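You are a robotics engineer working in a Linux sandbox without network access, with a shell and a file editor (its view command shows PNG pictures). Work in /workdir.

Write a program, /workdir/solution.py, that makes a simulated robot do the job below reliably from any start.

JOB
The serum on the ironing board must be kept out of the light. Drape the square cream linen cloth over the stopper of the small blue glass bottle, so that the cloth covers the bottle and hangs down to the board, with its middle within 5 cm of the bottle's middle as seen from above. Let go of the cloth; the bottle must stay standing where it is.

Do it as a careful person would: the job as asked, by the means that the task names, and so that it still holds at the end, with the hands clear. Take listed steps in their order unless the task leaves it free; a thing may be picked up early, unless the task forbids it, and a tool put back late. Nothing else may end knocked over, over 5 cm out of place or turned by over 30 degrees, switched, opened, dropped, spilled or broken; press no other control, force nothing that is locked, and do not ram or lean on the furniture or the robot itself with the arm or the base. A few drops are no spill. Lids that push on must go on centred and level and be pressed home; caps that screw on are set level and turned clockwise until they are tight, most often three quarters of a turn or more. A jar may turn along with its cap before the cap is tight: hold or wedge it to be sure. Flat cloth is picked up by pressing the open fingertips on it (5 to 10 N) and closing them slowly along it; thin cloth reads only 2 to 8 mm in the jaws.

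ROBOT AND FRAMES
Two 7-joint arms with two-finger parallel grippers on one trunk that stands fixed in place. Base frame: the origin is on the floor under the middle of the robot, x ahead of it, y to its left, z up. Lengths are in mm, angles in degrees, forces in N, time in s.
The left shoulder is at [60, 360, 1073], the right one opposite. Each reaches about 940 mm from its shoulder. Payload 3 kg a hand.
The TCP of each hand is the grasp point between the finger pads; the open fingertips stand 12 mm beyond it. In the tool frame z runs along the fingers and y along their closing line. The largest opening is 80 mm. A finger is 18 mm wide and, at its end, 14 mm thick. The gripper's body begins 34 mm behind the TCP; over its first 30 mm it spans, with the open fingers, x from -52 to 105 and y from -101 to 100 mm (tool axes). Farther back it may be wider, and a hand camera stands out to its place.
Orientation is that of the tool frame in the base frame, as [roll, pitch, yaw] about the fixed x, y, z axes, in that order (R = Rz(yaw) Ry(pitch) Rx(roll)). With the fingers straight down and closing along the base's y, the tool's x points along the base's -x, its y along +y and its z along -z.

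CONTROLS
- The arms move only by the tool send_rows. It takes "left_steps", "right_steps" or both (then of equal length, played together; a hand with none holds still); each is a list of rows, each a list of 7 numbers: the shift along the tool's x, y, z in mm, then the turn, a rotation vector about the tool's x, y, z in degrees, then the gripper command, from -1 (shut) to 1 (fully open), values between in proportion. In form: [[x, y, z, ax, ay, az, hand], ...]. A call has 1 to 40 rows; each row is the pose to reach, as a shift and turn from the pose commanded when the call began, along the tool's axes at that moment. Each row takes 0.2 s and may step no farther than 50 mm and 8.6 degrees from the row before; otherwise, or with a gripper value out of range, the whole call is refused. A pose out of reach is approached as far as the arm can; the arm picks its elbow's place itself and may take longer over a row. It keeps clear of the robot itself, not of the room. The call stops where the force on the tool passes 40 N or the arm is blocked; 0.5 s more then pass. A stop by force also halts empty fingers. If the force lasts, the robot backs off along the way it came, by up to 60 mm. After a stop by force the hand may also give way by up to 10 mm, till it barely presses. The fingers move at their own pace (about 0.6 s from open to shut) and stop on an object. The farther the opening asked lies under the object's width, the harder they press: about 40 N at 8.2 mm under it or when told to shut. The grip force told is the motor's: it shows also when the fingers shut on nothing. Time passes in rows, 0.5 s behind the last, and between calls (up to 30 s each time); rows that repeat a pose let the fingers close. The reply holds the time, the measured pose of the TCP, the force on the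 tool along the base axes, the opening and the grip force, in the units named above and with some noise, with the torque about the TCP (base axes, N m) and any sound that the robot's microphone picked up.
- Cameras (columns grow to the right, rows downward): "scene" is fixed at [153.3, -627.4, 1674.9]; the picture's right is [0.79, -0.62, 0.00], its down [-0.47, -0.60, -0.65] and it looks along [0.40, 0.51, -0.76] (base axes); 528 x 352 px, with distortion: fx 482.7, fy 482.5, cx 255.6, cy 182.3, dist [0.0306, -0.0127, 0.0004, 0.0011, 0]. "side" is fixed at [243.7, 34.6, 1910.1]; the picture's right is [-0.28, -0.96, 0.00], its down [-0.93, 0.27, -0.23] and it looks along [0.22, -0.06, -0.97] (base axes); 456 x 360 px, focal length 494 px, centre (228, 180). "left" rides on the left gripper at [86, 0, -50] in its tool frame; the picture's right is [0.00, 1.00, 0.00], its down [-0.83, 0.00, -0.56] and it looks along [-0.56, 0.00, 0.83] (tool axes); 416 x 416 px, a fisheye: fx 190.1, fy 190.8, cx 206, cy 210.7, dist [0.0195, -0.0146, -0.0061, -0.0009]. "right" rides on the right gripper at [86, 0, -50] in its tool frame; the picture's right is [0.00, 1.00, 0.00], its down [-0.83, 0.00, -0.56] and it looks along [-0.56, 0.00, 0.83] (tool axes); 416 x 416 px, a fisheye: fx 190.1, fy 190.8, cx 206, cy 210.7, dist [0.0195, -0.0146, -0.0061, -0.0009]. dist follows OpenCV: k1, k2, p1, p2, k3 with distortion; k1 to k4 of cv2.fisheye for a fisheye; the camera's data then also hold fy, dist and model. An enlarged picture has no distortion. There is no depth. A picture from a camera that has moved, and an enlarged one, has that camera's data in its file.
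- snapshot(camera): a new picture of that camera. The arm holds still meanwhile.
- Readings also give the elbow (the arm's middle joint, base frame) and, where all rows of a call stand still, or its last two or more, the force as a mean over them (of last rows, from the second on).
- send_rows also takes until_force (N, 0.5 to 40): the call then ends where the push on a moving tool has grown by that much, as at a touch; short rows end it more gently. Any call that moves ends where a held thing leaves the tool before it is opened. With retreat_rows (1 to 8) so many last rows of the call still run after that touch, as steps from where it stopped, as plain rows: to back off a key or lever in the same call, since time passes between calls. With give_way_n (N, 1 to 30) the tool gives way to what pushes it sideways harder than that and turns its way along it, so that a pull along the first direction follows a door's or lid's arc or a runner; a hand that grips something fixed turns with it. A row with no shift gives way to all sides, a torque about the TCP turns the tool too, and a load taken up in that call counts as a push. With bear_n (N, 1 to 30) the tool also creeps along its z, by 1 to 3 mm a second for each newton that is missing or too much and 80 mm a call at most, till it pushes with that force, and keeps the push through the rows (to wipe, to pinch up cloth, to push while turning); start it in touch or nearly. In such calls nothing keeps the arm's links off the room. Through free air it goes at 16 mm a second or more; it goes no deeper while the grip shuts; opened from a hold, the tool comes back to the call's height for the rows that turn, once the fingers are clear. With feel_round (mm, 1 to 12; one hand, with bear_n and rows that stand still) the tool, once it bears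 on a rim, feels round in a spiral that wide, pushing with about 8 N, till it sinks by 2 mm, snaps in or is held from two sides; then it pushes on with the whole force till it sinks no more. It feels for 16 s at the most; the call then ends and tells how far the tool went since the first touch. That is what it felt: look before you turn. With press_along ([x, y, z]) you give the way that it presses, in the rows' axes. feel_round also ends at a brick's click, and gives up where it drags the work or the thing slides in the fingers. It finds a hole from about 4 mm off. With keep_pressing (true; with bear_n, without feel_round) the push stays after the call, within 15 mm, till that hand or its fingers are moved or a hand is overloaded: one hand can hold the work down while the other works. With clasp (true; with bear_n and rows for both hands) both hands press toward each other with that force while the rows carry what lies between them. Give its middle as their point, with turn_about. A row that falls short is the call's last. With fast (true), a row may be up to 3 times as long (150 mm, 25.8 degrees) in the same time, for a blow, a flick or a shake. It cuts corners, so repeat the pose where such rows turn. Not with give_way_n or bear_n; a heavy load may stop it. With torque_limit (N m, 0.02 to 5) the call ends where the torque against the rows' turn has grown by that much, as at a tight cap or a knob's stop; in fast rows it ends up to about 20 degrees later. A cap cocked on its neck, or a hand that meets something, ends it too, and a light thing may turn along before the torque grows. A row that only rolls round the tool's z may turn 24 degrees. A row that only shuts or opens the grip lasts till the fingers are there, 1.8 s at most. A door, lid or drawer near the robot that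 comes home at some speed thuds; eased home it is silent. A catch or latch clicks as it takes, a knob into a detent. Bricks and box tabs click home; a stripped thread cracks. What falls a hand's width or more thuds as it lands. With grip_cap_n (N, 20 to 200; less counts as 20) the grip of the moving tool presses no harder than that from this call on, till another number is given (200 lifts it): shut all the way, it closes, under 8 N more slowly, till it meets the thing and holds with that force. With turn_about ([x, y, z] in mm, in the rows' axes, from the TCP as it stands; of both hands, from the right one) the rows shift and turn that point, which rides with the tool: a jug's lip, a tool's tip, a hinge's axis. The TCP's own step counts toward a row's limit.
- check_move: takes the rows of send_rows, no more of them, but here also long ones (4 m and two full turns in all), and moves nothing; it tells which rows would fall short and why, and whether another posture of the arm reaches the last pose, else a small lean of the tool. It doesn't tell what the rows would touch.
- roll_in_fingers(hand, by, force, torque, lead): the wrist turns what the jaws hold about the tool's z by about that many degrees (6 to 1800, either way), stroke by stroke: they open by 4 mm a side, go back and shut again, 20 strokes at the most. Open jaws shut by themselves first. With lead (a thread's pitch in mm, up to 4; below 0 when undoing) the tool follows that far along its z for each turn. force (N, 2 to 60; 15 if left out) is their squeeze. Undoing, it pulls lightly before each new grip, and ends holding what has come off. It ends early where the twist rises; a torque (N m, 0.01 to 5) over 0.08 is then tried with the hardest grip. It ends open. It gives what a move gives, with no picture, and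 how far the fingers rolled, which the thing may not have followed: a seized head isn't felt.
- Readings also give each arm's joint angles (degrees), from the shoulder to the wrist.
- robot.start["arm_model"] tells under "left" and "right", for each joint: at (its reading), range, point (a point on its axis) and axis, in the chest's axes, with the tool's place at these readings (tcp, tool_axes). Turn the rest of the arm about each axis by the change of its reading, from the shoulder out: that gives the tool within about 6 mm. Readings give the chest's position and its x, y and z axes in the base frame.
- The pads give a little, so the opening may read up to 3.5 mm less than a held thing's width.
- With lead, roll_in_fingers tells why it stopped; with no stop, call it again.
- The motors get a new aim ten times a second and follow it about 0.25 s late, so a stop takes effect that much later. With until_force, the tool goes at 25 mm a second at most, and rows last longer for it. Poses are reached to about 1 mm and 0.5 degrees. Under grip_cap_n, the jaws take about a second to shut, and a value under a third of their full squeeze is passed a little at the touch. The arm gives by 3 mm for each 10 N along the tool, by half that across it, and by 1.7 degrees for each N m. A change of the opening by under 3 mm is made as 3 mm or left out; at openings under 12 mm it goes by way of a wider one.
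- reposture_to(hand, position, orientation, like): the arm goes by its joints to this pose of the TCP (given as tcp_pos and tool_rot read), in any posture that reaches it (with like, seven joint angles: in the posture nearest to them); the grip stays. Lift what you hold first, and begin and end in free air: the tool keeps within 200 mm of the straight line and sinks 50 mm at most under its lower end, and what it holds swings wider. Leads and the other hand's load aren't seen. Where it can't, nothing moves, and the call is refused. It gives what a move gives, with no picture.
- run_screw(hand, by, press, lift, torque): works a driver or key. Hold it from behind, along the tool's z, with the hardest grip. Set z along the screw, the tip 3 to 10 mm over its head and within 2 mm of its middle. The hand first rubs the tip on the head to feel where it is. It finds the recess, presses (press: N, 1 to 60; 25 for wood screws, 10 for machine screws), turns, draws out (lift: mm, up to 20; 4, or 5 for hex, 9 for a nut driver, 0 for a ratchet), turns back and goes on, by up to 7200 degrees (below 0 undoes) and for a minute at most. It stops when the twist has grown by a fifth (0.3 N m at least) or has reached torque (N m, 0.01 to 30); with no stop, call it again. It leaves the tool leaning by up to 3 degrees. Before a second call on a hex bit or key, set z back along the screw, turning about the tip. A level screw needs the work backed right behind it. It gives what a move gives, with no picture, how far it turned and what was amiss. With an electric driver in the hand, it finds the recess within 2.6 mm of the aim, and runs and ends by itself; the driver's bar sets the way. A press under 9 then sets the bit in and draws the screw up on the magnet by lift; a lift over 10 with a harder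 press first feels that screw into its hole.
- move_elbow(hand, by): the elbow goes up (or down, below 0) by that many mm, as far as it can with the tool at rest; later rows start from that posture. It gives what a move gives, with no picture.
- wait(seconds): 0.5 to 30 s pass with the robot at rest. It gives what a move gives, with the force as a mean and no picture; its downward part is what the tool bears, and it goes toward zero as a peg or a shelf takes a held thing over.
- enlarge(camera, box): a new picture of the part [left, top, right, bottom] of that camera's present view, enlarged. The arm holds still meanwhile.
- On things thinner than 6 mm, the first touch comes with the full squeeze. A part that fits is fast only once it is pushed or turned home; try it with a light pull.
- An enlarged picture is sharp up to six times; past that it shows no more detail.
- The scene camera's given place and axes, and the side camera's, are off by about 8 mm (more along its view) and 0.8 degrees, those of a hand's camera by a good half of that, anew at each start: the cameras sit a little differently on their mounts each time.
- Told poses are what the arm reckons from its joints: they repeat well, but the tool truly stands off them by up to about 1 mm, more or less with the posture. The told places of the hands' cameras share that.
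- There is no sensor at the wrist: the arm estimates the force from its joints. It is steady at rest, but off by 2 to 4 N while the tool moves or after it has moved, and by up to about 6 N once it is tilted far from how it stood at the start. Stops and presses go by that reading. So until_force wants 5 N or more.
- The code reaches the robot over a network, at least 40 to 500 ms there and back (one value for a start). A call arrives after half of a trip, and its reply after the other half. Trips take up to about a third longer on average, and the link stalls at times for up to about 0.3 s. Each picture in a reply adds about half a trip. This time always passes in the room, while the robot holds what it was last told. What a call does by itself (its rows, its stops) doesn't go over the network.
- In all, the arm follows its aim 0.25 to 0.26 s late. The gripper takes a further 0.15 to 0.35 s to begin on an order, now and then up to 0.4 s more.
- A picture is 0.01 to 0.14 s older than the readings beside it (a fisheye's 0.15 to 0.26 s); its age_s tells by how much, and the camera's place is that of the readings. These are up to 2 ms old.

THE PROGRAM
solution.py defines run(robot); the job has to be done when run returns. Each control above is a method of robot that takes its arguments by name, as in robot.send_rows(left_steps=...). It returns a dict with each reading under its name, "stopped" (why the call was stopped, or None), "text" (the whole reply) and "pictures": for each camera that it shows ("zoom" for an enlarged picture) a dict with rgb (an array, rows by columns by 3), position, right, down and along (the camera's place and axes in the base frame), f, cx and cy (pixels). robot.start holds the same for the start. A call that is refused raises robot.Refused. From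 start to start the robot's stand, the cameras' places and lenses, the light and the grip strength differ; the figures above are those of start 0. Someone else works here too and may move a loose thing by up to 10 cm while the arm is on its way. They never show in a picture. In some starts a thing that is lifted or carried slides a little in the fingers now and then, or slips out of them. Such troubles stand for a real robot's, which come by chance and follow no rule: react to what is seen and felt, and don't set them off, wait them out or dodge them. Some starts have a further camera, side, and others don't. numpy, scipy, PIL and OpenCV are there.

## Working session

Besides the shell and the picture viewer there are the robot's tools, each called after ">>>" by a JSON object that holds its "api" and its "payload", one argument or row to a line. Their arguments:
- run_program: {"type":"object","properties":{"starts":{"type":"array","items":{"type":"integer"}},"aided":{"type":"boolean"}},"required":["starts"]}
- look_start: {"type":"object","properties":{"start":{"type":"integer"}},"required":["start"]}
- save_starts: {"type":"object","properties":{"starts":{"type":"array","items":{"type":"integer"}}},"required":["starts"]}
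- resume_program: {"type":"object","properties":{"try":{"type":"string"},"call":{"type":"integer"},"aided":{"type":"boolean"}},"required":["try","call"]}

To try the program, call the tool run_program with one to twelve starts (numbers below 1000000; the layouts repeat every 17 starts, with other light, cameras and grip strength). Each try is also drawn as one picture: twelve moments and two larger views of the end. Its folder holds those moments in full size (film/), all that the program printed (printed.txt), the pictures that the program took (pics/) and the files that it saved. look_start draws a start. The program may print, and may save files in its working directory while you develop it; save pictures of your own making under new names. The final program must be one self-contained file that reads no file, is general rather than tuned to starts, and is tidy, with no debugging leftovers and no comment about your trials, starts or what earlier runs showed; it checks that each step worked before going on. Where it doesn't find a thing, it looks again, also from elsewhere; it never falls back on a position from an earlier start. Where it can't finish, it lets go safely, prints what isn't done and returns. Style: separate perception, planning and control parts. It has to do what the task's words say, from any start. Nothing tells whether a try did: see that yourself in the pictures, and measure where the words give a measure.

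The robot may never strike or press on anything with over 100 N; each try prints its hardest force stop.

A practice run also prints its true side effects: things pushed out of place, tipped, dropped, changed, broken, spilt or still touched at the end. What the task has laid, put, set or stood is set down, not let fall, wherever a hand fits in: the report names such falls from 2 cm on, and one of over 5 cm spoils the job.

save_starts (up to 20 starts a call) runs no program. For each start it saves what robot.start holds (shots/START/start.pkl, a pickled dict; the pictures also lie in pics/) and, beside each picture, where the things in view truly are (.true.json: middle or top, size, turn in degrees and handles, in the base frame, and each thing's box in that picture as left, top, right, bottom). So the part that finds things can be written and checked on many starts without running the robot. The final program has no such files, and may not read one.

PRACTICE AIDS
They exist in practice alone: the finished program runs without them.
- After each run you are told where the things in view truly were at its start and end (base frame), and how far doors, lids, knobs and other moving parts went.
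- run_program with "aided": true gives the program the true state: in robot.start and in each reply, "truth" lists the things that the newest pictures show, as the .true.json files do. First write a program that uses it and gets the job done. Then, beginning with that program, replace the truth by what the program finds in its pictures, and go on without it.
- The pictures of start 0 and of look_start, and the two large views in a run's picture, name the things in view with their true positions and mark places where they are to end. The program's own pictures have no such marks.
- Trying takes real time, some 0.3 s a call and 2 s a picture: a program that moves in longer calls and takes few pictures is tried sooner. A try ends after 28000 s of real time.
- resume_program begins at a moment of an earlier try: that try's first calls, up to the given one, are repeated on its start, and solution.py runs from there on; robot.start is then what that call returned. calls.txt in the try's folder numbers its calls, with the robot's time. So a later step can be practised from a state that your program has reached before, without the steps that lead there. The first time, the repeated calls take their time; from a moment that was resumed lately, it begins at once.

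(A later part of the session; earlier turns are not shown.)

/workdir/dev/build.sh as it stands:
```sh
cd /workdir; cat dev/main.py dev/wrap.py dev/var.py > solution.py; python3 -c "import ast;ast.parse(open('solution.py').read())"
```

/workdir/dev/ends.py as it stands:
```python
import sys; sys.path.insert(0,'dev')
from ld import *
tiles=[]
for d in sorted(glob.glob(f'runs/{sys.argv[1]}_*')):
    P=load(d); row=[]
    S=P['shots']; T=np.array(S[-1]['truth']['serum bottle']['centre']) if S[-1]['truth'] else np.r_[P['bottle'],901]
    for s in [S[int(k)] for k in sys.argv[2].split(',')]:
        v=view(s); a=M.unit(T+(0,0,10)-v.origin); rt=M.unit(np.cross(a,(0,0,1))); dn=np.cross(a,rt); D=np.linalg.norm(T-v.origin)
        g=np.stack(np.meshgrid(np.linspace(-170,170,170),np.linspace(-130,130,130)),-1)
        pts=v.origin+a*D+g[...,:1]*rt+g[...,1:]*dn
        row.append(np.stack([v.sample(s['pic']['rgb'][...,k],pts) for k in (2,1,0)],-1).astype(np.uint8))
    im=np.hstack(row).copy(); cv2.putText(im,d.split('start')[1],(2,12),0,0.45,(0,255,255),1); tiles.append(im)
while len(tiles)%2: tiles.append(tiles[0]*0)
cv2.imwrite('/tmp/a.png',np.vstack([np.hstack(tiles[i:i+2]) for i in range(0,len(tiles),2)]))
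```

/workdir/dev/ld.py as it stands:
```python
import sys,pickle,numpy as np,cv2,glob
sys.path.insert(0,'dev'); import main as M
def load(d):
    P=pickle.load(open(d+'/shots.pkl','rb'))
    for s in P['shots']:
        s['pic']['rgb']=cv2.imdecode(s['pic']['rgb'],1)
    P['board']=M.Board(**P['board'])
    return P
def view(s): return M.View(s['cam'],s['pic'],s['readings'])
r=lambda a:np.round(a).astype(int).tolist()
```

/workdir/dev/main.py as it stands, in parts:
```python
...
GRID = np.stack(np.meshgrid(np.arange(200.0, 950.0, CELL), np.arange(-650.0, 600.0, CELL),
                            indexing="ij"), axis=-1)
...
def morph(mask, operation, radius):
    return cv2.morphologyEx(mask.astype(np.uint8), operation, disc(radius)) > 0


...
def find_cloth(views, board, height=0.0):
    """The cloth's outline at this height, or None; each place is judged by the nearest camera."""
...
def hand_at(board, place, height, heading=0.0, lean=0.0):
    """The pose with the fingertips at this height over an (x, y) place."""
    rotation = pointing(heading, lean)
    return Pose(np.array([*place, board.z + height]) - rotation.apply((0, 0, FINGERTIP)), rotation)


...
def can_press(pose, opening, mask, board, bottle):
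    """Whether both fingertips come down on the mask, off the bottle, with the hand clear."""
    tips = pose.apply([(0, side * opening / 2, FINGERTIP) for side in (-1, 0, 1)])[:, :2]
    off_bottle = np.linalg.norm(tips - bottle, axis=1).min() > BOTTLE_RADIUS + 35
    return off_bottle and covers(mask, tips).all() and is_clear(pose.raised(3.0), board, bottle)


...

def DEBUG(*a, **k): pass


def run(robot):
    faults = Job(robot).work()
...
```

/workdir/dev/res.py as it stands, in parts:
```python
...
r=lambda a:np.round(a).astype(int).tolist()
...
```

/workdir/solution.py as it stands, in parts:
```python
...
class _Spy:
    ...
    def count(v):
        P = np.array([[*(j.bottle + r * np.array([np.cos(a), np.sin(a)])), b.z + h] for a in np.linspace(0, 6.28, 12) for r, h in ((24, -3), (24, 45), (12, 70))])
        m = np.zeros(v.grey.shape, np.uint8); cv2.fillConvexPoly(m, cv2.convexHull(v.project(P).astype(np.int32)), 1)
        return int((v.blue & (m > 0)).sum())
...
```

View /tmp/a.png

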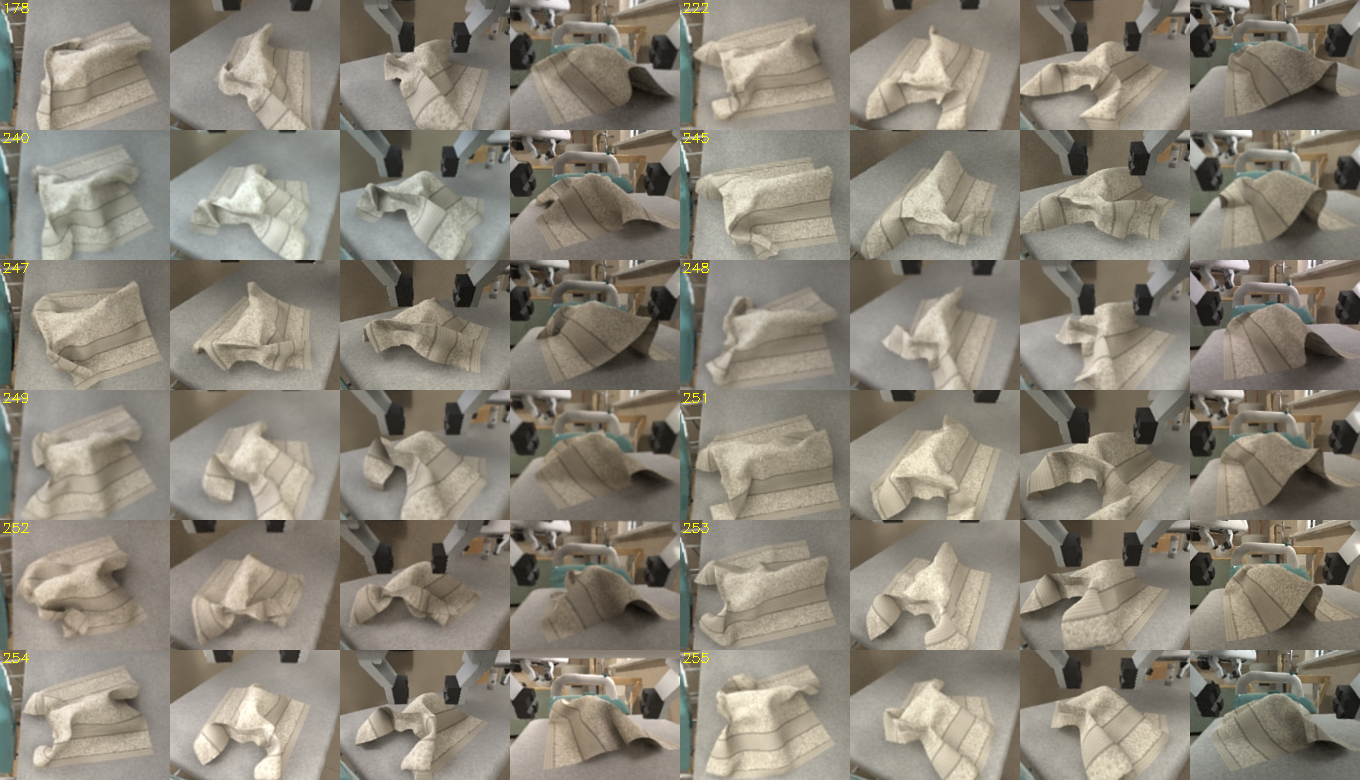

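View /workdir/runs/027_start245/film.png

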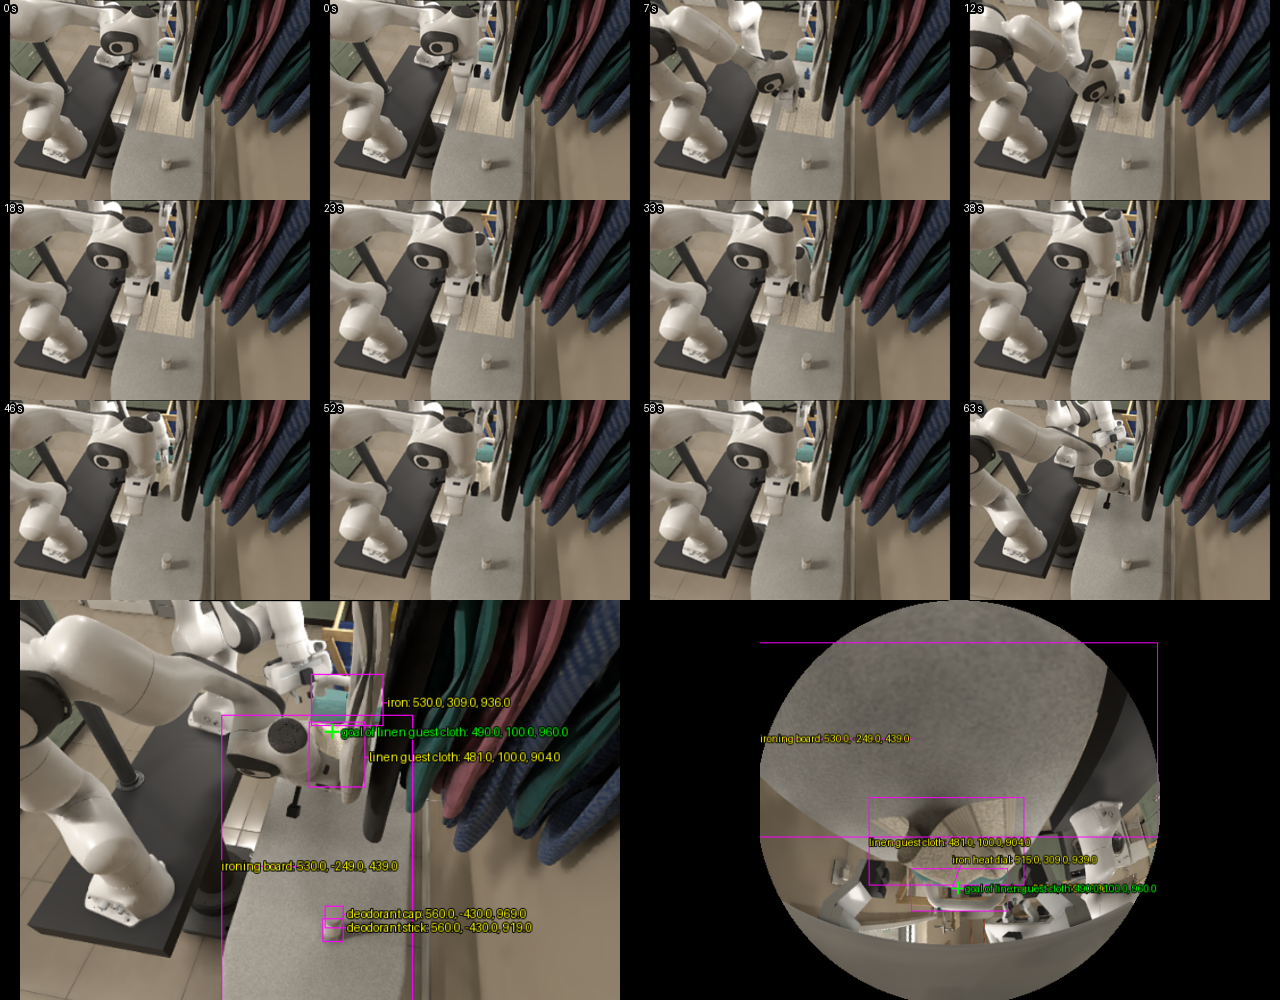

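>>> {"api": "run_program", "payload": {
  "starts": [260,261,262,263,264,265,266,267,268,269],
  "aided": true
}}

```text
start 260: the program ran to its end; ended at 114 s after 72 calls; force stops 0; side effects: none; picture: runs/028_start260/film.png
truly, at the start (base frame, mm): linen guest cloth middle [580.0, -138.0, 880.0], its own corners [[720.0, -277.0, 880.0], [720.0, 2.0, 880.0], [440.0, 3.0, 880.0], [440.0, -277.0, 880.0]], 100% lying open; ironing board top top [580.0, -137.0, 879.0], turned -90.0 degrees; iron heat dial middle [565.0, 309.0, 939.0], turned to 0.0 degrees (shut 0.0, open 270.0); serum cap middle [540.0, 100.0, 938.0], turned 90.0 degrees; serum bottle middle [540.0, 100.0, 901.0], turned 90.0 degrees; iron middle [580.0, 309.0, 936.0], turned -180.0 degrees; deodorant cap middle [610.0, -430.0, 969.0], turned 90.0 degrees; deodorant stick middle [610.0, -430.0, 919.0], turned 90.0 degrees; ironing board middle [580.0, -250.0, 439.0], turned -90.0 degrees
truly, at the end (base frame, mm): linen guest cloth middle [539.0, 109.0, 912.0], its own corners [[685.0, 73.0, 880.0], [511.0, 221.0, 880.0], [439.0, 80.0, 880.0], [472.0, 12.0, 880.0]], 45% lying open; ironing board top top [580.0, -138.0, 879.0], turned -90.0 degrees; serum cap middle [540.0, 100.0, 938.0], turned 90.0 degrees; serum bottle middle [540.0, 100.0, 901.0], turned 90.0 degrees; iron heat dial middle [565.0, 309.0, 939.0], turned to 0.0 degrees (shut 0.0, open 270.0); iron middle [580.0, 309.0, 936.0], turned -180.0 degrees; ironing board middle [580.0, -250.0, 439.0], turned -90.0 degrees; deodorant cap middle [610.0, -430.0, 969.0], turned 90.0 degrees; deodorant stick middle [610.0, -430.0, 919.0], turned 90.0 degrees
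truly, parts that move: iron heat dial turns from 0 (shut) to 270 (open) degrees: 0 at the start, 0 to 0 on the way, 0 at the end

start 261: the program ran to its end; ended at 134 s after 82 calls; force stops 0; side effects: none; picture: runs/028_start261/film.png
truly, at the start (base frame, mm): linen guest cloth middle [530.0, -87.0, 880.0], its own corners [[670.0, -227.0, 880.0], [670.0, 53.0, 880.0], [390.0, 53.0, 880.0], [390.0, -227.0, 880.0]], 100% lying open; ironing board top top [530.0, -87.0, 879.0], turned -90.0 degrees; serum cap middle [490.0, 150.0, 938.0], turned 90.0 degrees; iron heat dial middle [515.0, 359.0, 939.0], turned to 0.0 degrees (shut 0.0, open 270.0); serum bottle middle [490.0, 150.0, 901.0], turned 90.0 degrees; iron middle [530.0, 359.0, 936.0], turned -180.0 degrees; deodorant cap middle [560.0, -380.0, 969.0], turned 90.0 degrees; deodorant stick middle [560.0, -380.0, 919.0], turned 90.0 degrees; ironing board middle [530.0, -199.0, 439.0], turned -90.0 degrees
truly, at the end (base frame, mm): linen guest cloth middle [485.0, 168.0, 905.0], its own corners [[605.0, 59.0, 880.0], [531.0, 304.0, 885.0], [368.0, 228.0, 880.0], [416.0, 33.0, 880.0]], 58% lying open; ironing board top top [530.0, -87.0, 879.0], turned -90.0 degrees; serum cap middle [490.0, 150.0, 938.0], turned 90.0 degrees; iron heat dial middle [515.0, 359.0, 939.0], turned to 0.0 degrees (shut 0.0, open 270.0); serum bottle middle [490.0, 150.0, 901.0], turned 90.0 degrees; iron middle [530.0, 359.0, 936.0], turned -180.0 degrees; ironing board middle [530.0, -199.0, 439.0], turned -90.0 degrees; deodorant cap middle [560.0, -380.0, 969.0], turned 90.0 degrees; deodorant stick middle [560.0, -380.0, 919.0], turned 90.0 degrees
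truly, parts that move: iron heat dial turns from 0 (shut) to 270 (open) degrees: 0 at the start, 0 to 0 on the way, 0 at the end

start 262: the program ran to its end; ended at 119 s after 72 calls; force stops 0; side effects: none; picture: runs/028_start262/film.png
truly, at the start (base frame, mm): linen guest cloth middle [530.0, -137.0, 880.0], its own corners [[670.0, -277.0, 880.0], [670.0, 3.0, 880.0], [390.0, 3.0, 880.0], [390.0, -277.0, 880.0]], 100% lying open; ironing board top top [530.0, -137.0, 879.0], turned -90.0 degrees; serum cap middle [490.0, 100.0, 938.0], turned 90.0 degrees; serum bottle middle [490.0, 100.0, 901.0], turned 90.0 degrees; iron heat dial middle [515.0, 309.0, 939.0], turned to 0.0 degrees (shut 0.0, open 270.0); iron middle [530.0, 309.0, 936.0], turned -180.0 degrees; deodorant cap middle [560.0, -430.0, 969.0], turned 90.0 degrees; deodorant stick middle [560.0, -430.0, 919.0], turned 90.0 degrees; ironing board middle [530.0, -249.0, 439.0], turned -90.0 degrees
truly, at the end (base frame, mm): linen guest cloth middle [495.0, 103.0, 910.0], its own corners [[584.0, 19.0, 898.0], [526.0, 134.0, 885.0], [400.0, 116.0, 880.0], [429.0, -23.0, 880.0]], 38% lying open; ironing board top top [530.0, -137.0, 879.0], turned -90.0 degrees; serum cap middle [490.0, 100.0, 938.0], turned 90.0 degrees; iron heat dial middle [515.0, 309.0, 939.0], turned to 0.0 degrees (shut 0.0, open 270.0); serum bottle middle [490.0, 100.0, 901.0], turned 90.0 degrees; iron middle [530.0, 309.0, 936.0], turned -180.0 degrees; ironing board middle [530.0, -249.0, 439.0], turned -90.0 degrees; deodorant cap middle [560.0, -430.0, 969.0], turned 90.0 degrees; deodorant stick middle [560.0, -430.0, 919.0], turned 90.0 degrees
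truly, parts that move: iron heat dial turns from 0 (shut) to 270 (open) degrees: 0 at the start, 0 to 0 on the way, 0 at the end

start 263: the program ran to its end; ended at 102 s after 70 calls; force stops 0; side effects: none; picture: runs/028_start263/film.png
truly, at the start (base frame, mm): linen guest cloth middle [580.0, -137.0, 880.0], its own corners [[720.0, -277.0, 880.0], [720.0, 3.0, 880.0], [440.0, 3.0, 880.0], [440.0, -277.0, 880.0]], 100% lying open; ironing board top top [580.0, -137.0, 879.0], turned -90.0 degrees; iron heat dial middle [565.0, 309.0, 939.0], turned to 0.0 degrees (shut 0.0, open 270.0); serum cap middle [540.0, 100.0, 938.0], turned 90.0 degrees; iron middle [580.0, 309.0, 936.0], turned -180.0 degrees; serum bottle middle [540.0, 100.0, 901.0], turned 90.0 degrees; deodorant cap middle [610.0, -430.0, 969.0], turned 90.0 degrees; deodorant stick middle [610.0, -430.0, 919.0], turned 90.0 degrees; ironing board middle [580.0, -249.0, 439.0], turned -90.0 degrees; blouse on a hanger middle [610.0, -116.0, 1545.0], turned 91.0 degrees; t-shirt on a hanger middle [673.0, -107.0, 1496.0], turned 89.0 degrees
truly, at the end (base frame, mm): linen guest cloth middle [539.0, 126.0, 905.0], its own corners [[635.0, 18.0, 880.0], [542.0, 216.0, 886.0], [446.0, 207.0, 880.0], [501.0, 6.0, 880.0]], 47% lying open; ironing board top top [580.0, -137.0, 879.0], turned -90.0 degrees; serum cap middle [540.0, 100.0, 938.0], turned 90.0 degrees; iron heat dial middle [565.0, 309.0, 939.0], turned to 0.0 degrees (shut 0.0, open 270.0); serum bottle middle [540.0, 100.0, 901.0], turned 90.0 degrees; iron middle [580.0, 309.0, 936.0], turned -180.0 degrees; ironing board middle [580.0, -249.0, 439.0], turned -90.0 degrees; deodorant cap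 middle [610.0, -430.0, 969.0], turned 90.0 degrees; deodorant stick middle [610.0, -430.0, 919.0], turned 90.0 degrees
truly, parts that move: iron heat dial turns from 0 (shut) to 270 (open) degrees: 0 at the start, 0 to 0 on the way, 0 at the end

start 264: the program ran to its end; ended at 237 s after 142 calls; force stops 0; side effects: none; picture: runs/028_start264/film.png
truly, at the start (base frame, mm): linen guest cloth middle [530.0, -88.0, 880.0], its own corners [[670.0, -227.0, 880.0], [670.0, 52.0, 880.0], [390.0, 53.0, 880.0], [390.0, -227.0, 880.0]], 100% lying open; ironing board top top [530.0, -87.0, 879.0], turned -90.0 degrees; iron heat dial middle [515.0, 359.0, 939.0], turned to 0.0 degrees (shut 0.0, open 270.0); deodorant cap middle [560.0, -380.0, 969.0], turned 90.0 degrees; serum cap middle [490.0, 150.0, 938.0], turned 90.0 degrees; iron middle [530.0, 359.0, 936.0], turned -180.0 degrees; deodorant stick middle [560.0, -380.0, 919.0], turned 90.0 degrees; ironing board middle [530.0, -200.0, 439.0], turned -90.0 degrees; serum bottle middle [490.0, 150.0, 901.0], turned 90.0 degrees; iron plug middle [938.0, 359.0, 920.0], turned -90.0 degrees
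truly, at the end (base frame, mm): linen guest cloth middle [492.0, 148.0, 920.0], its own corners [[556.0, 32.0, 880.0], [500.0, 203.0, 880.0], [438.0, 150.0, 880.0], [398.0, 83.0, 880.0]], 32% lying open; ironing board top top [530.0, -88.0, 879.0], turned -90.0 degrees; serum cap middle [490.0, 150.0, 938.0], turned 90.0 degrees; serum bottle middle [490.0, 150.0, 901.0], turned 90.0 degrees; iron heat dial middle [515.0, 359.0, 939.0], turned to 0.0 degrees (shut 0.0, open 270.0); iron middle [530.0, 359.0, 936.0], turned -180.0 degrees; ironing board middle [530.0, -200.0, 439.0], turned -90.0 degrees; deodorant cap middle [560.0, -380.0, 969.0], turned 90.0 degrees; deodorant stick middle [560.0, -380.0, 919.0], turned 90.0 degrees
truly, parts that move: iron heat dial turns from 0 (shut) to 270 (open) degrees: 0 at the start, 0 to 0 on the way, 0 at the end

start 265: the program ran to its end; ended at 141 s after 85 calls; force stops 0; side effects: none; picture: runs/028_start265/film.png
truly, at the start (base frame, mm): linen guest cloth middle [530.0, -138.0, 880.0], its own corners [[670.0, -277.0, 880.0], [670.0, 2.0, 880.0], [390.0, 3.0, 880.0], [390.0, -277.0, 880.0]], 100% lying open; ironing board top top [530.0, -137.0, 879.0], turned -90.0 degrees; serum cap middle [490.0, 100.0, 938.0], turned 90.0 degrees; serum bottle middle [490.0, 100.0, 901.0], turned 90.0 degrees; iron heat dial middle [515.0, 309.0, 939.0], turned to 0.0 degrees (shut 0.0, open 270.0); deodorant cap middle [560.0, -430.0, 969.0], turned 90.0 degrees; iron middle [530.0, 309.0, 936.0], turned -180.0 degrees; deodorant stick middle [560.0, -430.0, 919.0], turned 90.0 degrees; ironing board middle [530.0, -250.0, 439.0], turned -90.0 degrees
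truly, at the end (base frame, mm): linen guest cloth middle [504.0, 108.0, 909.0], its own corners [[598.0, 10.0, 880.0], [534.0, 169.0, 880.0], [424.0, 154.0, 887.0], [435.0, 11.0, 880.0]], 39% lying open; ironing board top top [530.0, -138.0, 879.0], turned -90.0 degrees; serum cap middle [490.0, 100.0, 938.0], turned 90.0 degrees; iron heat dial middle [515.0, 309.0, 939.0], turned to 0.0 degrees (shut 0.0, open 270.0); serum bottle middle [490.0, 100.0, 901.0], turned 90.0 degrees; iron middle [530.0, 309.0, 936.0], turned -180.0 degrees; ironing board middle [530.0, -250.0, 439.0], turned -90.0 degrees; deodorant cap middle [560.0, -430.0, 969.0], turned 90.0 degrees; deodorant stick middle [560.0, -430.0, 919.0], turned 90.0 degrees
truly, parts that move: iron heat dial turns from 0 (shut) to 270 (open) degrees: 0 at the start, 0 to 0 on the way, 0 at the end

start 266: the program ran to its end; ended at 102 s after 71 calls; force stops 0; side effects: none; picture: runs/028_start266/film.png
truly, at the start (base frame, mm): linen guest cloth middle [580.0, -138.0, 880.0], its own corners [[720.0, -277.0, 880.0], [720.0, 2.0, 880.0], [440.0, 3.0, 880.0], [440.0, -277.0, 880.0]], 100% lying open; ironing board top top [580.0, -137.0, 879.0], turned -90.0 degrees; serum cap middle [540.0, 100.0, 938.0], turned 90.0 degrees; serum bottle middle [540.0, 100.0, 901.0], turned 90.0 degrees; iron heat dial middle [565.0, 309.0, 939.0], turned to 0.0 degrees (shut 0.0, open 270.0); iron middle [580.0, 309.0, 936.0], turned -180.0 degrees; deodorant cap middle [610.0, -430.0, 969.0], turned 90.0 degrees; ironing board middle [580.0, -250.0, 439.0], turned -90.0 degrees; deodorant stick middle [610.0, -430.0, 919.0], turned 90.0 degrees
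truly, at the end (base frame, mm): linen guest cloth middle [545.0, 92.0, 910.0], its own corners [[638.0, -30.0, 880.0], [573.0, 77.0, 936.0], [432.0, 183.0, 880.0], [478.0, -1.0, 880.0]], 43% lying open; ironing board top top [580.0, -138.0, 879.0], turned -90.0 degrees; serum cap middle [540.0, 100.0, 938.0], turned 90.0 degrees; iron heat dial middle [565.0, 309.0, 939.0], turned to 0.0 degrees (shut 0.0, open 270.0); serum bottle middle [540.0, 100.0, 901.0], turned 90.0 degrees; iron middle [580.0, 309.0, 936.0], turned -180.0 degrees; ironing board middle [580.0, -250.0, 439.0], turned -90.0 degrees; deodorant cap middle [610.0, -430.0, 969.0], turned 90.0 degrees; deodorant stick middle [610.0, -430.0, 919.0], turned 90.0 degrees
truly, parts that move: iron heat dial turns from 0 (shut) to 270 (open) degrees: 0 at the start, 0 to 0 on the way, 0 at the end

start 267: the program ran to its end; ended at 126 s after 68 calls; force stops 0; side effects: none; picture: runs/028_start267/film.png
truly, at the start (base frame, mm): linen guest cloth middle [530.0, -88.0, 880.0], its own corners [[670.0, -227.0, 880.0], [670.0, 52.0, 880.0], [390.0, 53.0, 880.0], [390.0, -227.0, 880.0]], 100% lying open; ironing board top top [530.0, -87.0, 879.0], turned -90.0 degrees; iron heat dial middle [515.0, 359.0, 939.0], turned to 0.0 degrees (shut 0.0, open 270.0); iron middle [530.0, 359.0, 936.0], turned -180.0 degrees; serum cap middle [490.0, 150.0, 938.0], turned 90.0 degrees; serum bottle middle [490.0, 150.0, 901.0], turned 90.0 degrees; deodorant cap middle [560.0, -380.0, 969.0], turned 90.0 degrees; deodorant stick middle [560.0, -380.0, 919.0], turned 90.0 degrees; ironing board middle [530.0, -200.0, 439.0], turned -90.0 degrees; iron plug middle [938.0,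 359.0, 920.0], turned -90.0 degrees; t-shirt on a hanger middle [623.0, -57.0, 1496.0], turned 89.0 degrees; blouse on a hanger middle [560.0, -66.0, 1545.0], turned 91.0 degrees
truly, at the end (base frame, mm): linen guest cloth middle [498.0, 156.0, 910.0], its own corners [[596.0, 49.0, 880.0], [504.0, 228.0, 880.0], [400.0, 198.0, 880.0], [438.0, 56.0, 882.0]], 41% lying open; ironing board top top [530.0, -87.0, 879.0], turned -90.0 degrees; serum cap middle [490.0, 150.0, 938.0], turned 90.0 degrees; iron heat dial middle [515.0, 359.0, 939.0], turned to 0.0 degrees (shut 0.0, open 270.0); serum bottle middle [490.0, 150.0, 901.0], turned 90.0 degrees; iron middle [530.0, 359.0, 936.0], turned -180.0 degrees; ironing board middle [530.0, -200.0, 439.0], turned -90.0 degrees; deodorant cap middle [560.0, -380.0, 969.0], turned 90.0 degrees; deodorant stick middle [560.0, -380.0, 919.0], turned 90.0 degrees
truly, parts that move: iron heat dial turns from 0 (shut) to 270 (open) degrees: 0 at the start, 0 to 0 on the way, 0 at the end

start 268: the program ran to its end; ended at 140 s after 74 calls; force stops 0; side effects: none; picture: runs/028_start268/film.png
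truly, at the start (base frame, mm): linen guest cloth middle [530.0, -138.0, 880.0], its own corners [[670.0, -277.0, 880.0], [670.0, 2.0, 880.0], [390.0, 3.0, 880.0], [390.0, -277.0, 880.0]], 100% lying open; ironing board top top [530.0, -137.0, 879.0], turned -90.0 degrees; serum cap middle [490.0, 100.0, 938.0], turned 90.0 degrees; serum bottle middle [490.0, 100.0, 901.0], turned 90.0 degrees; iron heat dial middle [515.0, 309.0, 939.0], turned to 0.0 degrees (shut 0.0, open 270.0); deodorant cap middle [560.0, -430.0, 969.0], turned 90.0 degrees; iron middle [530.0, 309.0, 936.0], turned -180.0 degrees; ironing board middle [530.0, -250.0, 439.0], turned -90.0 degrees; deodorant stick middle [560.0, -430.0, 919.0], turned 90.0 degrees
truly, at the end (base frame, mm): linen guest cloth middle [502.0, 121.0, 909.0], its own corners [[590.0, 26.0, 880.0], [518.0, 243.0, 882.0], [371.0, 154.0, 880.0], [442.0, 20.0, 881.0]], 39% lying open; ironing board top top [530.0, -137.0, 879.0], turned -90.0 degrees; serum cap middle [490.0, 100.0, 938.0], turned 90.0 degrees; iron heat dial middle [515.0, 309.0, 939.0], turned to 0.0 degrees (shut 0.0, open 270.0); serum bottle middle [490.0, 100.0, 901.0], turned 90.0 degrees; iron middle [530.0, 309.0, 936.0], turned -180.0 degrees; ironing board middle [530.0, -250.0, 439.0], turned -90.0 degrees; deodorant cap middle [560.0, -430.0, 969.0], turned 90.0 degrees; deodorant stick middle [560.0, -430.0, 919.0], turned 90.0 degrees
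truly, parts that move: iron heat dial turns from 0 (shut) to 270 (open) degrees: 0 at the start, 0 to 0 on the way, 0 at the end

start 269: the program ran to its end; ended at 115 s after 77 calls; force stops 0; side effects: none; picture: runs/028_start269/film.png
truly, at the start (base frame, mm): linen guest cloth middle [580.0, -138.0, 880.0], its own corners [[720.0, -277.0, 880.0], [720.0, 2.0, 880.0], [440.0, 3.0, 880.0], [440.0, -277.0, 880.0]], 100% lying open; ironing board top top [580.0, -137.0, 879.0], turned -90.0 degrees; serum cap middle [540.0, 100.0, 938.0], turned 90.0 degrees; serum bottle middle [540.0, 100.0, 901.0], turned 90.0 degrees; iron heat dial middle [565.0, 309.0, 939.0], turned to 0.0 degrees (shut 0.0, open 270.0); iron middle [580.0, 309.0, 936.0], turned -180.0 degrees; deodorant cap middle [610.0, -430.0, 969.0], turned 90.0 degrees; ironing board middle [580.0, -250.0, 439.0], turned -90.0 degrees; deodorant stick middle [610.0, -430.0, 919.0], turned 90.0 degrees
truly, at the end (base frame, mm): linen guest cloth middle [541.0, 113.0, 906.0], its own corners [[631.0, -18.0, 880.0], [560.0, 192.0, 880.0], [432.0, 192.0, 880.0], [469.0, -18.0, 880.0]], 57% lying open; ironing board top top [580.0, -138.0, 879.0], turned -90.0 degrees; serum cap middle [540.0, 100.0, 938.0], turned 90.0 degrees; iron heat dial middle [565.0, 309.0, 939.0], turned to 0.0 degrees (shut 0.0, open 270.0); serum bottle middle [540.0, 100.0, 901.0], turned 90.0 degrees; iron middle [580.0, 309.0, 936.0], turned -180.0 degrees; ironing board middle [580.0, -250.0, 439.0], turned -90.0 degrees; deodorant cap middle [610.0, -430.0, 969.0], turned 90.0 degrees; deodorant stick middle [610.0, -430.0, 919.0], turned 90.0 degrees
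truly, parts that move: iron heat dial turns from 0 (shut) to 270 (open) degrees: 0 at the start, 0 to 0 on the way, 0 at the end
```

```bash
cd /workdir && python3 dev/res.py 028 | grep -o '^[0-9]\{3\} \|CHK.*\|<TA[^>]*>' | tr '\n' ' ' | sed 's/ \(26[0-9]\) /\n\1 /g' | cut -c1-520; python3 dev/ends.py 028 -4,-3,-2,-1
```

```text
260  <TA: the left hand fell short of its goal. t40> CHK pk78.0 s[] m[17,15] TRUE[-1,9] top84 op0.45 w221 tr[38,-58] <Done t109> blue[47,0]
261  <TA: the left hand fell short of its goal. t45> CHK pk74.0 s[40,28,22] m[2,-44] TRUE[5,-53] top84 op0.68 w277 tr[28,-158] CHK pk64.0 s[] m[-9,24] TRUE[-5,18] top75 op0.58 w190 tr[20,-104] <Done t128> blue[0,0]
262  <TA: the left hand fell short of its goal. t45> CHK pk62.0 s[] m[7,-5] TRUE[5,3] top77 op0.38 w160 tr[16,-102] <Done t113> blue[0,0]
263  <TA: the left hand fell short of its goal. t38> CHK pk58.0 s[] m[-5,33] TRUE[-1,26] top75 op0.47 w134 tr[28,-88] <Done t97> blue[0,0]
264  <TA: the left hand fell short of its goal. t57> CHK pkNone s[33] m[1,-26] TRUE[4,-28] top100 op0.63 w270 tr[26,-127] <TA: the pinch caught no cloth. t109> CHK pk94.0 s[31,10,3] m[-2,1] TRUE[2,-2] top99 op0.32 w166 tr[-13,-92] <TA: there is no room to draw the cloth back. t164> CHK pk96.0 s[31,11] m[-2,0] TRUE[2,-2] top99 op0.32 w166 tr[-13,-92] <TA: there is no room to draw the cloth back. t175> CHK pk96.0 s[32,10] m[-2,0] TRUE[2,-2] top99 op0.32 w166 tr[-13,-92] <TA: there is no room to draw the cloth back. t
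265  <TA: the left hand fell short of its goal. t48> CHK pk96.0 s[32,9] m[6,-22] TRUE[7,-30] top96 op0.72 w279 tr[39,-139] CHK pk70.0 s[] m[8,15] TRUE[14,8] top76 op0.39 w163 tr[26,-90] <Done t135> blue[0,0]
266  <TA: the left hand fell short of its goal. t40> CHK pk74.0 s[] m[-3,-7] TRUE[5,-8] top80 op0.43 w162 tr[18,-116] <Done t97> blue[0,0]
267  <TA: the left hand fell short of its goal. t52> CHK pk76.0 s[] m[7,14] TRUE[8,6] top78 op0.41 w158 tr[27,-98] <Done t119> blue[44,0]
268  <TA: the left hand fell short of its goal. t57> CHK pk72.0 s[] m[8,36] TRUE[12,21] top91 op0.39 w148 tr[26,-77] <Done t134> blue[0,0]
269  <TA: the left hand fell short of its goal. t41> CHK pk72.0 s[] m[-4,15] TRUE[1,13] top78 op0.57 w162 tr[10,-118] <Done t110> blue[0,16] 
```

View /tmp/a.png

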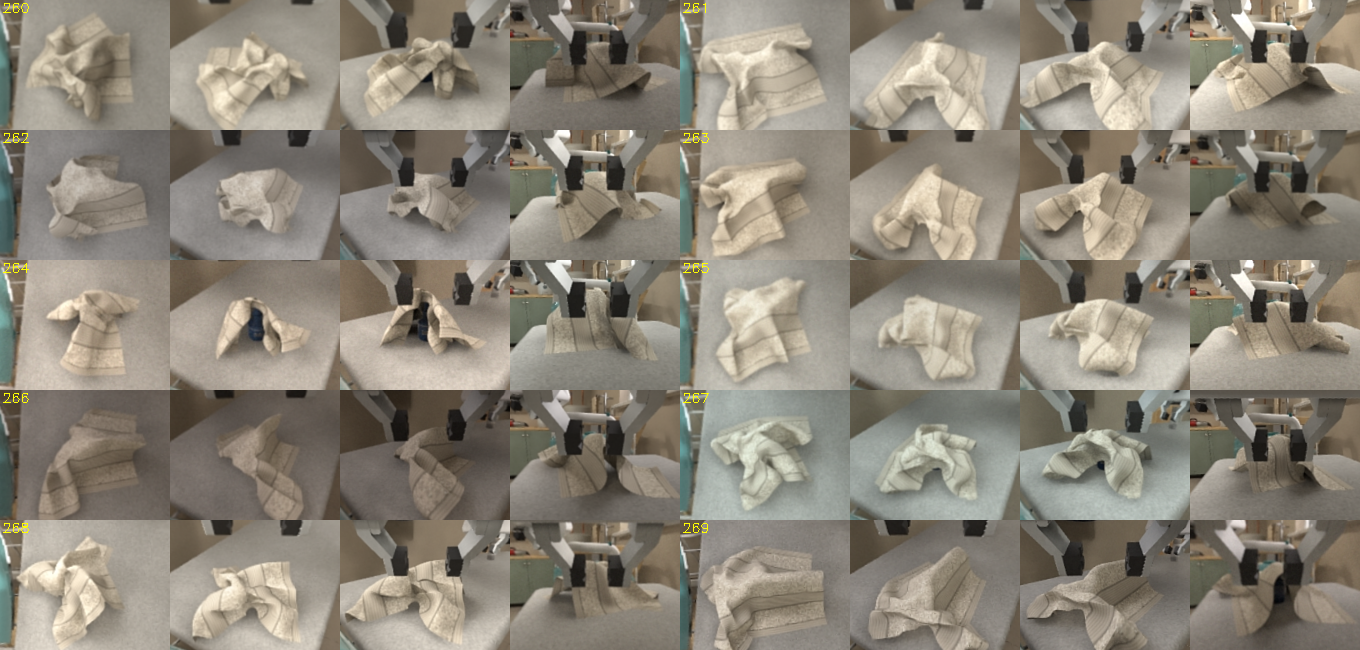

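```bash
cd /workdir && python3 dev/res.py 028 | sed -n '/^264/,/^265/p' | cut -c1-330 | head -9; cat > dev/t264.py <<'EOF'
import sys; sys.path.insert(0,'dev')
from ld import *
import itertools
P=load('runs/028_start264'); S=P['shots']; b=P['board']; B=P['bottle']
views=[view(S[-6]),view(S[-5])]; print([S[k]['cam'] for k in (-6,-5)])
c=M.find_cloth(views,b); print('bottle',r(B),'middle',r(c.middle),'area',c.area/280**2,'extent',r(c.points.min(0)-B),r(c.points.max(0)-B))
inner=M.morph(c.mask,cv2.MORPH_ERODE,12.5); pl=M.GRID[::3,::3][inner[::3,::3]]
im=np.zeros(c.mask.shape+(3,),np.uint8); im[b.top]=90; im[c.mask]=(160,220,230)
for hs,col in (((90,-90),(0,160,0)),((0,30,-30,60,-60),(255,0,0))):
  for p in pl:
    if any(M.can_press(M.hand_at(b,p,0,h,l),16,inner,b,B) for h in hs for l in (15,18)):
        k=((p-M.GRID[0,0])/2.5).astype(int); im[k[0],k[1]]=col
k=((B-M.GRID[0,0])/2.5).astype(int); cv2.circle(im,(int(k[1]),int(k[0])),8,(0,0,255),1)
im=cv2.resize(im[50:200,240:390][::-1,::-1],None,fx=2.78,fy=2.78,interpolation=0)[:416,:416]
cv2.imwrite('/tmp/a.png',np.hstack([im]+[S[k]['pic']['rgb'][...,::-1] for k in (-6,-5)]))
EOF
python3 dev/t264.py
```

```text
264 [3,0.7]
   #18 R z1 a1.00  open {'o': 64,'length': 271} h[36,-149] d(-146 s150) d(-54 s145) d(-10 s143) SLIP {} <TA: the left hand fell short of its goal. t57> CHK pkNone s[33] m[1,-26] TRUE[4,-28] top100 op0.63 w270 tr[26,-127]
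   #43 R z1 a0.62 ['a part of the bottle is uncovered'] h[7,-148]
   #54 R z1 a0.69  open {'o': 34,'length': 231} h[-2,-196] <TA: the pinch caught no cloth. t109>
   #66 R z1 a0.66  open {'o': 64,'length': 209} h[8,-214] d(-206 s-2) d(-157 s-10) be[0,-6] laid z100 CHK pk94.0 s[31,10,3] m[-2,1] TRUE[2,-2] top99 op0.32 w166 tr[-13,-92]
   #91 R z1 a0.27 ['a part of the bottle is uncovered'] <TA: there is no room to draw the cloth back. t164> CHK pk96.0 s[31,11] m[-2,0] TRUE[2,-2] top99 op0.32 w166 tr[-13,-92]
   #99 R z1 a0.27 ['a part of the bottle is uncovered'] <TA: there is no room to draw the cloth back. t175> CHK pk96.0 s[32,10] m[-2,0] TRUE[2,-2] top99 op0.32 w166 tr[-13,-92]
   #107 R z1 a0.27 ['a part of the bottle is uncovered'] <TA: there is no room to draw the cloth back. t186> CHK pk96.0 s[32,10] m[-3,0] TRUE[2,-2] top99 op0.32 w166 tr[-13,-92]
   #115 R z1 a0.27 ['a part of the bottle is uncovered'] <TA: there is no room to draw the cloth back. t198> CHK pk96.0 s[33,10] m[-3,0] TRUE[2,-2] top99 op0.32 w166 tr[-13,-92]
['right', 'left']
bottle [490, 144] middle [497, 124] area 0.2621970663265306 extent [-92, -117] [98, 83]
```

View /tmp/a.png

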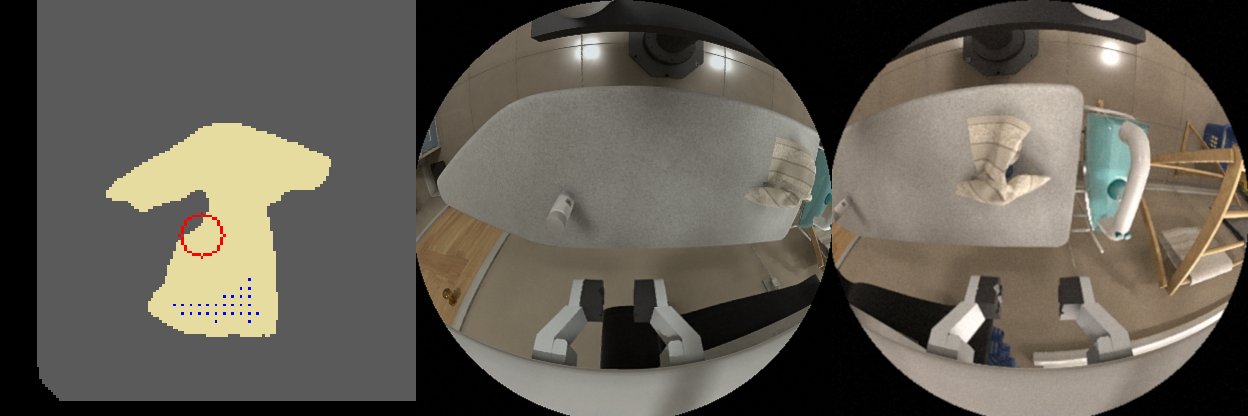

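```bash
cd /workdir && cp dev/main.py dev/main_v5.py && python3 - <<'EOF'
import re,ast
s=open('dev/main.py').read()
s=s.replace("def DEBUG(*a, **k): pass\n\n\n","")
s=''.join(l for l in s.splitlines(True) if 'DEBUG' not in l)
open('solution.py','w').write(s)
t=ast.parse(s)
names=[n.id for n in ast.walk(t) if isinstance(n,ast.Name) and isinstance(n.ctx,ast.Load)]+[n.attr for n in ast.walk(t) if isinstance(n,ast.Attribute) and isinstance(n.ctx,ast.Load)]
defs=[n.name for n in ast.walk(t) if isinstance(n,(ast.FunctionDef,ast.ClassDef))]+[x.id for n in t.body if isinstance(n,ast.Assign) for x in ast.walk(n.targets[0]) if isinstance(x,ast.Name)]
print('unused:',[d for d in defs if d not in names and not d.startswith('__')])
print('lines',s.count('\n'),'longest',max(map(len,s.splitlines())))
EOF
grep -n -i "truth\|open(\|pickle\|debug\|start [0-9]\|trial\|earlier" solution.py; python3 -m pyflakes solution.py 2>&1 | head; sed -n 1,75p solution.py; sed -n '/^# The job/,$p' solution.py | tail -125
```

```text
unused: ['run']
lines 964 longest 112
python3.13: No module named pyflakes
"""Drape the linen cloth over the serum bottle.

The left hand pinches the cloth near the edge that faces the bottle, lifts that
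edge, draws it over the stopper and lays it down on the far side, while the right
hand's camera watches the trailing edge. Lengths are in mm and angles in degrees,
in the robot's base frame; a "height" is measured from the board's top.
"""
import contextlib
import itertools
from dataclasses import dataclass

import cv2
import numpy as np
from scipy import ndimage
from scipy.spatial.transform import Rotation

HANDS = ("left", "right")
MAX_ROWS = 40               # in one call of send_rows

# The bottle.
BOTTLE_RADIUS = 19.0
STOPPER_RADIUS = 10.0
BOTTLE_HEIGHT = 74.0
BOTTLE_CENTROID = 30.0      # height of the middle of its silhouette

# What the hands keep out of.
CLOTHES = ((5.0, 262.0), (66.0, 163.0))   # (beyond the board's middle line, height of the hem)
IRON = ((0.0, 62.0), (40.0, 135.0))       # (beyond the iron's near side, height of the top)
MARGIN = 9.0

# The gripper.
FINGERTIP = 12.0            # from the TCP to the fingertips
FINGER_WIDTH = 18.0
FULL_OPENING = 80.0
CAMERA_IN_TOOL = np.array([86.0, 0.0, -50.0])

# Looking.
LOOKOUT_X, LOOKOUT_Z = 400.0, 1180.0
LOOKOUTS = ({"y": (200.0, -200.0), "lean": 10.0}, {"y": (320.0, -60.0), "lean": 10.0},
            {"y": (60.0, -320.0), "lean": 10.0}, {"y": (200.0, -200.0), "lean": 25.0})
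WATCH_HEIGHT = 290.0
LOOSE = 60.0                # a pose for looking may be missed by this much

# Pinching and draping.
PINCH_OPENING = 64.0
NARROW_OPENING = 34.0       # for pinching an edge that is folded over
PINCH_INSET = 10.0          # from the cloth's edge to the nearer fingertip
LANDING_STRIDE = 3.2        # per row: the fingertips meet the cloth at a steady speed
PRESS_DEPTH = 2.5           # aimed this far under the surface, the arm's give makes a firm contact
TOUCH_FORCE = 8.0
PINCH_FORCE = 7.0
SLIDE_OPENING = 16.0
SLIDE_FORCE = 5.0
HELD_WIDTH = (0.7, 20.0)    # what the jaws read with cloth between them
LEAN = 15.0                 # the wrist leans back, away from the hanging clothes
LEANS = (LEAN, LEAN + 3, LEAN - 8)
HOVER_HEIGHT = 70.0
CLEAR_HEIGHT = 155.0        # over the things on the board and under the clothes
CARRY_HEIGHT = 130.0
HAND_SPACING = 270.0
RELEASE_OPENING = 30.0
TRAIL = 155.0               # from the trailing edge to the bottle when laying begins
SPAN = 115.0                # from the trailing edge to the pinch, at least, in a full-length hold
LAY_REACH = 72.0            # from the bottle to the pinch when it is let go
LAY_HEIGHT = 54.0

# Judging the drape.
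DRAPE_HEIGHT = 20.0         # mean height of the draped cloth
BUNCHING = 14.0             # the folds on the laid side hold more cloth than their outline shows
CENTRED = 42.0              # accepted offset of the cloth's middle
SPECK = 10.0                # a blue patch narrower than this is not a gap in the cover
FLAT = 0.92                 # share of its full area that an unfolded cloth shows
MAX_ROUNDS = 10


                self.arms.move({hand: [up, back, goal]}, tolerance=LOOSE)

    def approach(self, hand, pose, opening):
        """Bring a hand in under the clothes to hover over this pose, with the other out of its way."""
        other, outward = ("right", -1.0) if hand == "left" else ("left", 1.0)
        if outward * (self.arms.pose(other).position[1] - pose.position[1]) < HAND_SPACING - 20:
            self.arms.move({other: [watch_pose(self.board, pose.position[1] + outward * HAND_SPACING)]},
                           tolerance=LOOSE)
        above = pose.raised(CLEAR_HEIGHT - 25.0)
        x = min(self.arms.pose(hand).position[0], above.position[0])
        before = Pose(np.array([x, *above.position[1:]]), pose.rotation)
        self.arms.move({hand: [before, pose.raised(HOVER_HEIGHT + 25.0), pose.raised(HOVER_HEIGHT)]},
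                       opening=opening)

    def press_on(self, hand, pose, opening, cloth):
        """Set the fingertips on the cloth, checking from just above that nothing has moved."""
        self.approach(hand, pose, opening)
        views = self.arms.look(*HANDS)
        if self.stray_blue(views) or cloth_has_moved(views, self.board, cloth):
            raise Trouble("the cloth or the bottle has moved")
        self.arms.land(hand, pose, self.board.z)

    def carry(self, path, **options):
        self.arms.move({"left": path}, **options)
        if not self.arms.holds("left"):
            raise Trouble("the cloth slipped out of the fingers")

    def back_off(self):
        """Lower the cloth if it is held, let go of it and take the hands away, as far as each works."""
        if self.board is None:
            return
        if self.arms.holds("left"):
            low = lowest_clear(self.arms.pose("left"), self.board, self.bottle)
            with contextlib.suppress(Trouble, self.robot.Refused):
                self.arms.move({"left": [low]}, stride=10.0, until_force=8.0)
        with contextlib.suppress(Trouble, self.robot.Refused):
            self.arms.grip("left", max(self.arms.width("left"), RELEASE_OPENING))
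            self.withdraw()

    # ---- the steps

    def pick_up(self, cloth):
        """Pinch the edge that faces the bottle; returns False if there is no room for that."""
        opening = PINCH_OPENING if self.missed else pinch_opening(self.side - cloth.length(self.forward))
        pose = plan_pinch(cloth, self.forward, opening, self.board, self.bottle)
        if pose is None:
            return False
        self.press_on("left", pose, opening, cloth)
        self.arms.pinch("left")
        self.missed = not self.arms.holds("left")
        if self.missed:
            raise Trouble("the pinch caught no cloth")
        return True

    def drape(self, cloth):
        """Draw the held edge over the bottle and lay it down."""
        direction = unit(self.bottle - cloth.middle)
        along = min((self.arms.fingertips("left") - self.bottle) @ direction, -120.0)
        for _ in range(6):
            pose = carry_pose(self.board, self.bottle, self.bottle + direction * along, CARRY_HEIGHT, direction)
            if pose is None:
                raise Trouble("there is no room to carry the cloth")
            self.carry([pose], stride=13.0)
            views = self.arms.look("right", "left")
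            stray = self.stray_blue(views[1:])
            if stray:
                self.bottle = stray.place(self.board)
                direction = unit(self.bottle - cloth.middle)
            hanging = find_cloth(views[:1], self.board)
            trail = hanging and hanging.reach(self.bottle, -direction)
            if trail is None:
                raise Trouble("the cloth's trailing edge was not seen")
            gap = trail - TRAIL
            begin = (self.arms.fingertips("left") - self.bottle) @ direction
            if gap < 8 or begin > 0:
                break
            along = min(begin + (gap if gap < 80 else gap - 50), 5.0)
        path = plan_lay(self.board, self.bottle, direction, begin, begin + trail)
        self.carry(path[:2], stride=10.0)
        self.carry(path[2:], stride=10.0, until_force=9.0)
        self.arms.grip("left", RELEASE_OPENING)

    def draw_back(self, cloth):
        """Slide the cloth off the bottle by its trailing edge, which also pulls its folds out."""
        pose = plan_slide(cloth, -self.forward, self.board, self.bottle)
        if pose is None:
            raise Trouble("there is no room to draw the cloth back")
        self.press_on("right", pose, SLIDE_OPENING, cloth)
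        goal = self.bottle - self.forward * (self.side + 80.0)
        goal[0] = self.board.middle - 15.0
        self.arms.slide("right", goal - self.arms.fingertips("right"))

    def advance(self, cloth):
        """Drape the cloth if it lies ready for that; otherwise make it ready."""
        flat = cloth.area > FLAT * self.side ** 2
        if flat:
            self.forward = cloth.axis(self.bottle - cloth.middle)
        if (flat or self.drawn_back) and self.pick_up(cloth):
            self.drawn_back = False
            self.drape(cloth)
        else:
            self.draw_back(cloth)
            self.drawn_back = True

    def work(self):
        """Look, judge and act by turns; returns what is left undone, if anything."""
        for rounds_left in range(MAX_ROUNDS, -1, -1):
            try:
                if not self.level_felt:
                    self.measure_board(self.search())
                views, cloth = self.survey()
                faults = self.faults(views, cloth)
                if not faults or not rounds_left:
                    return faults
                self.advance(cloth)
            except (Trouble, self.robot.Refused) as trouble:
                print(f"A step failed: {trouble}.")
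                faults = [str(trouble)]
                self.back_off()
        return faults


def run(robot):
    faults = Job(robot).work()
    print("Not done: " + "; ".join(faults) + "." if faults else "Done: the cloth covers the bottle.")
```

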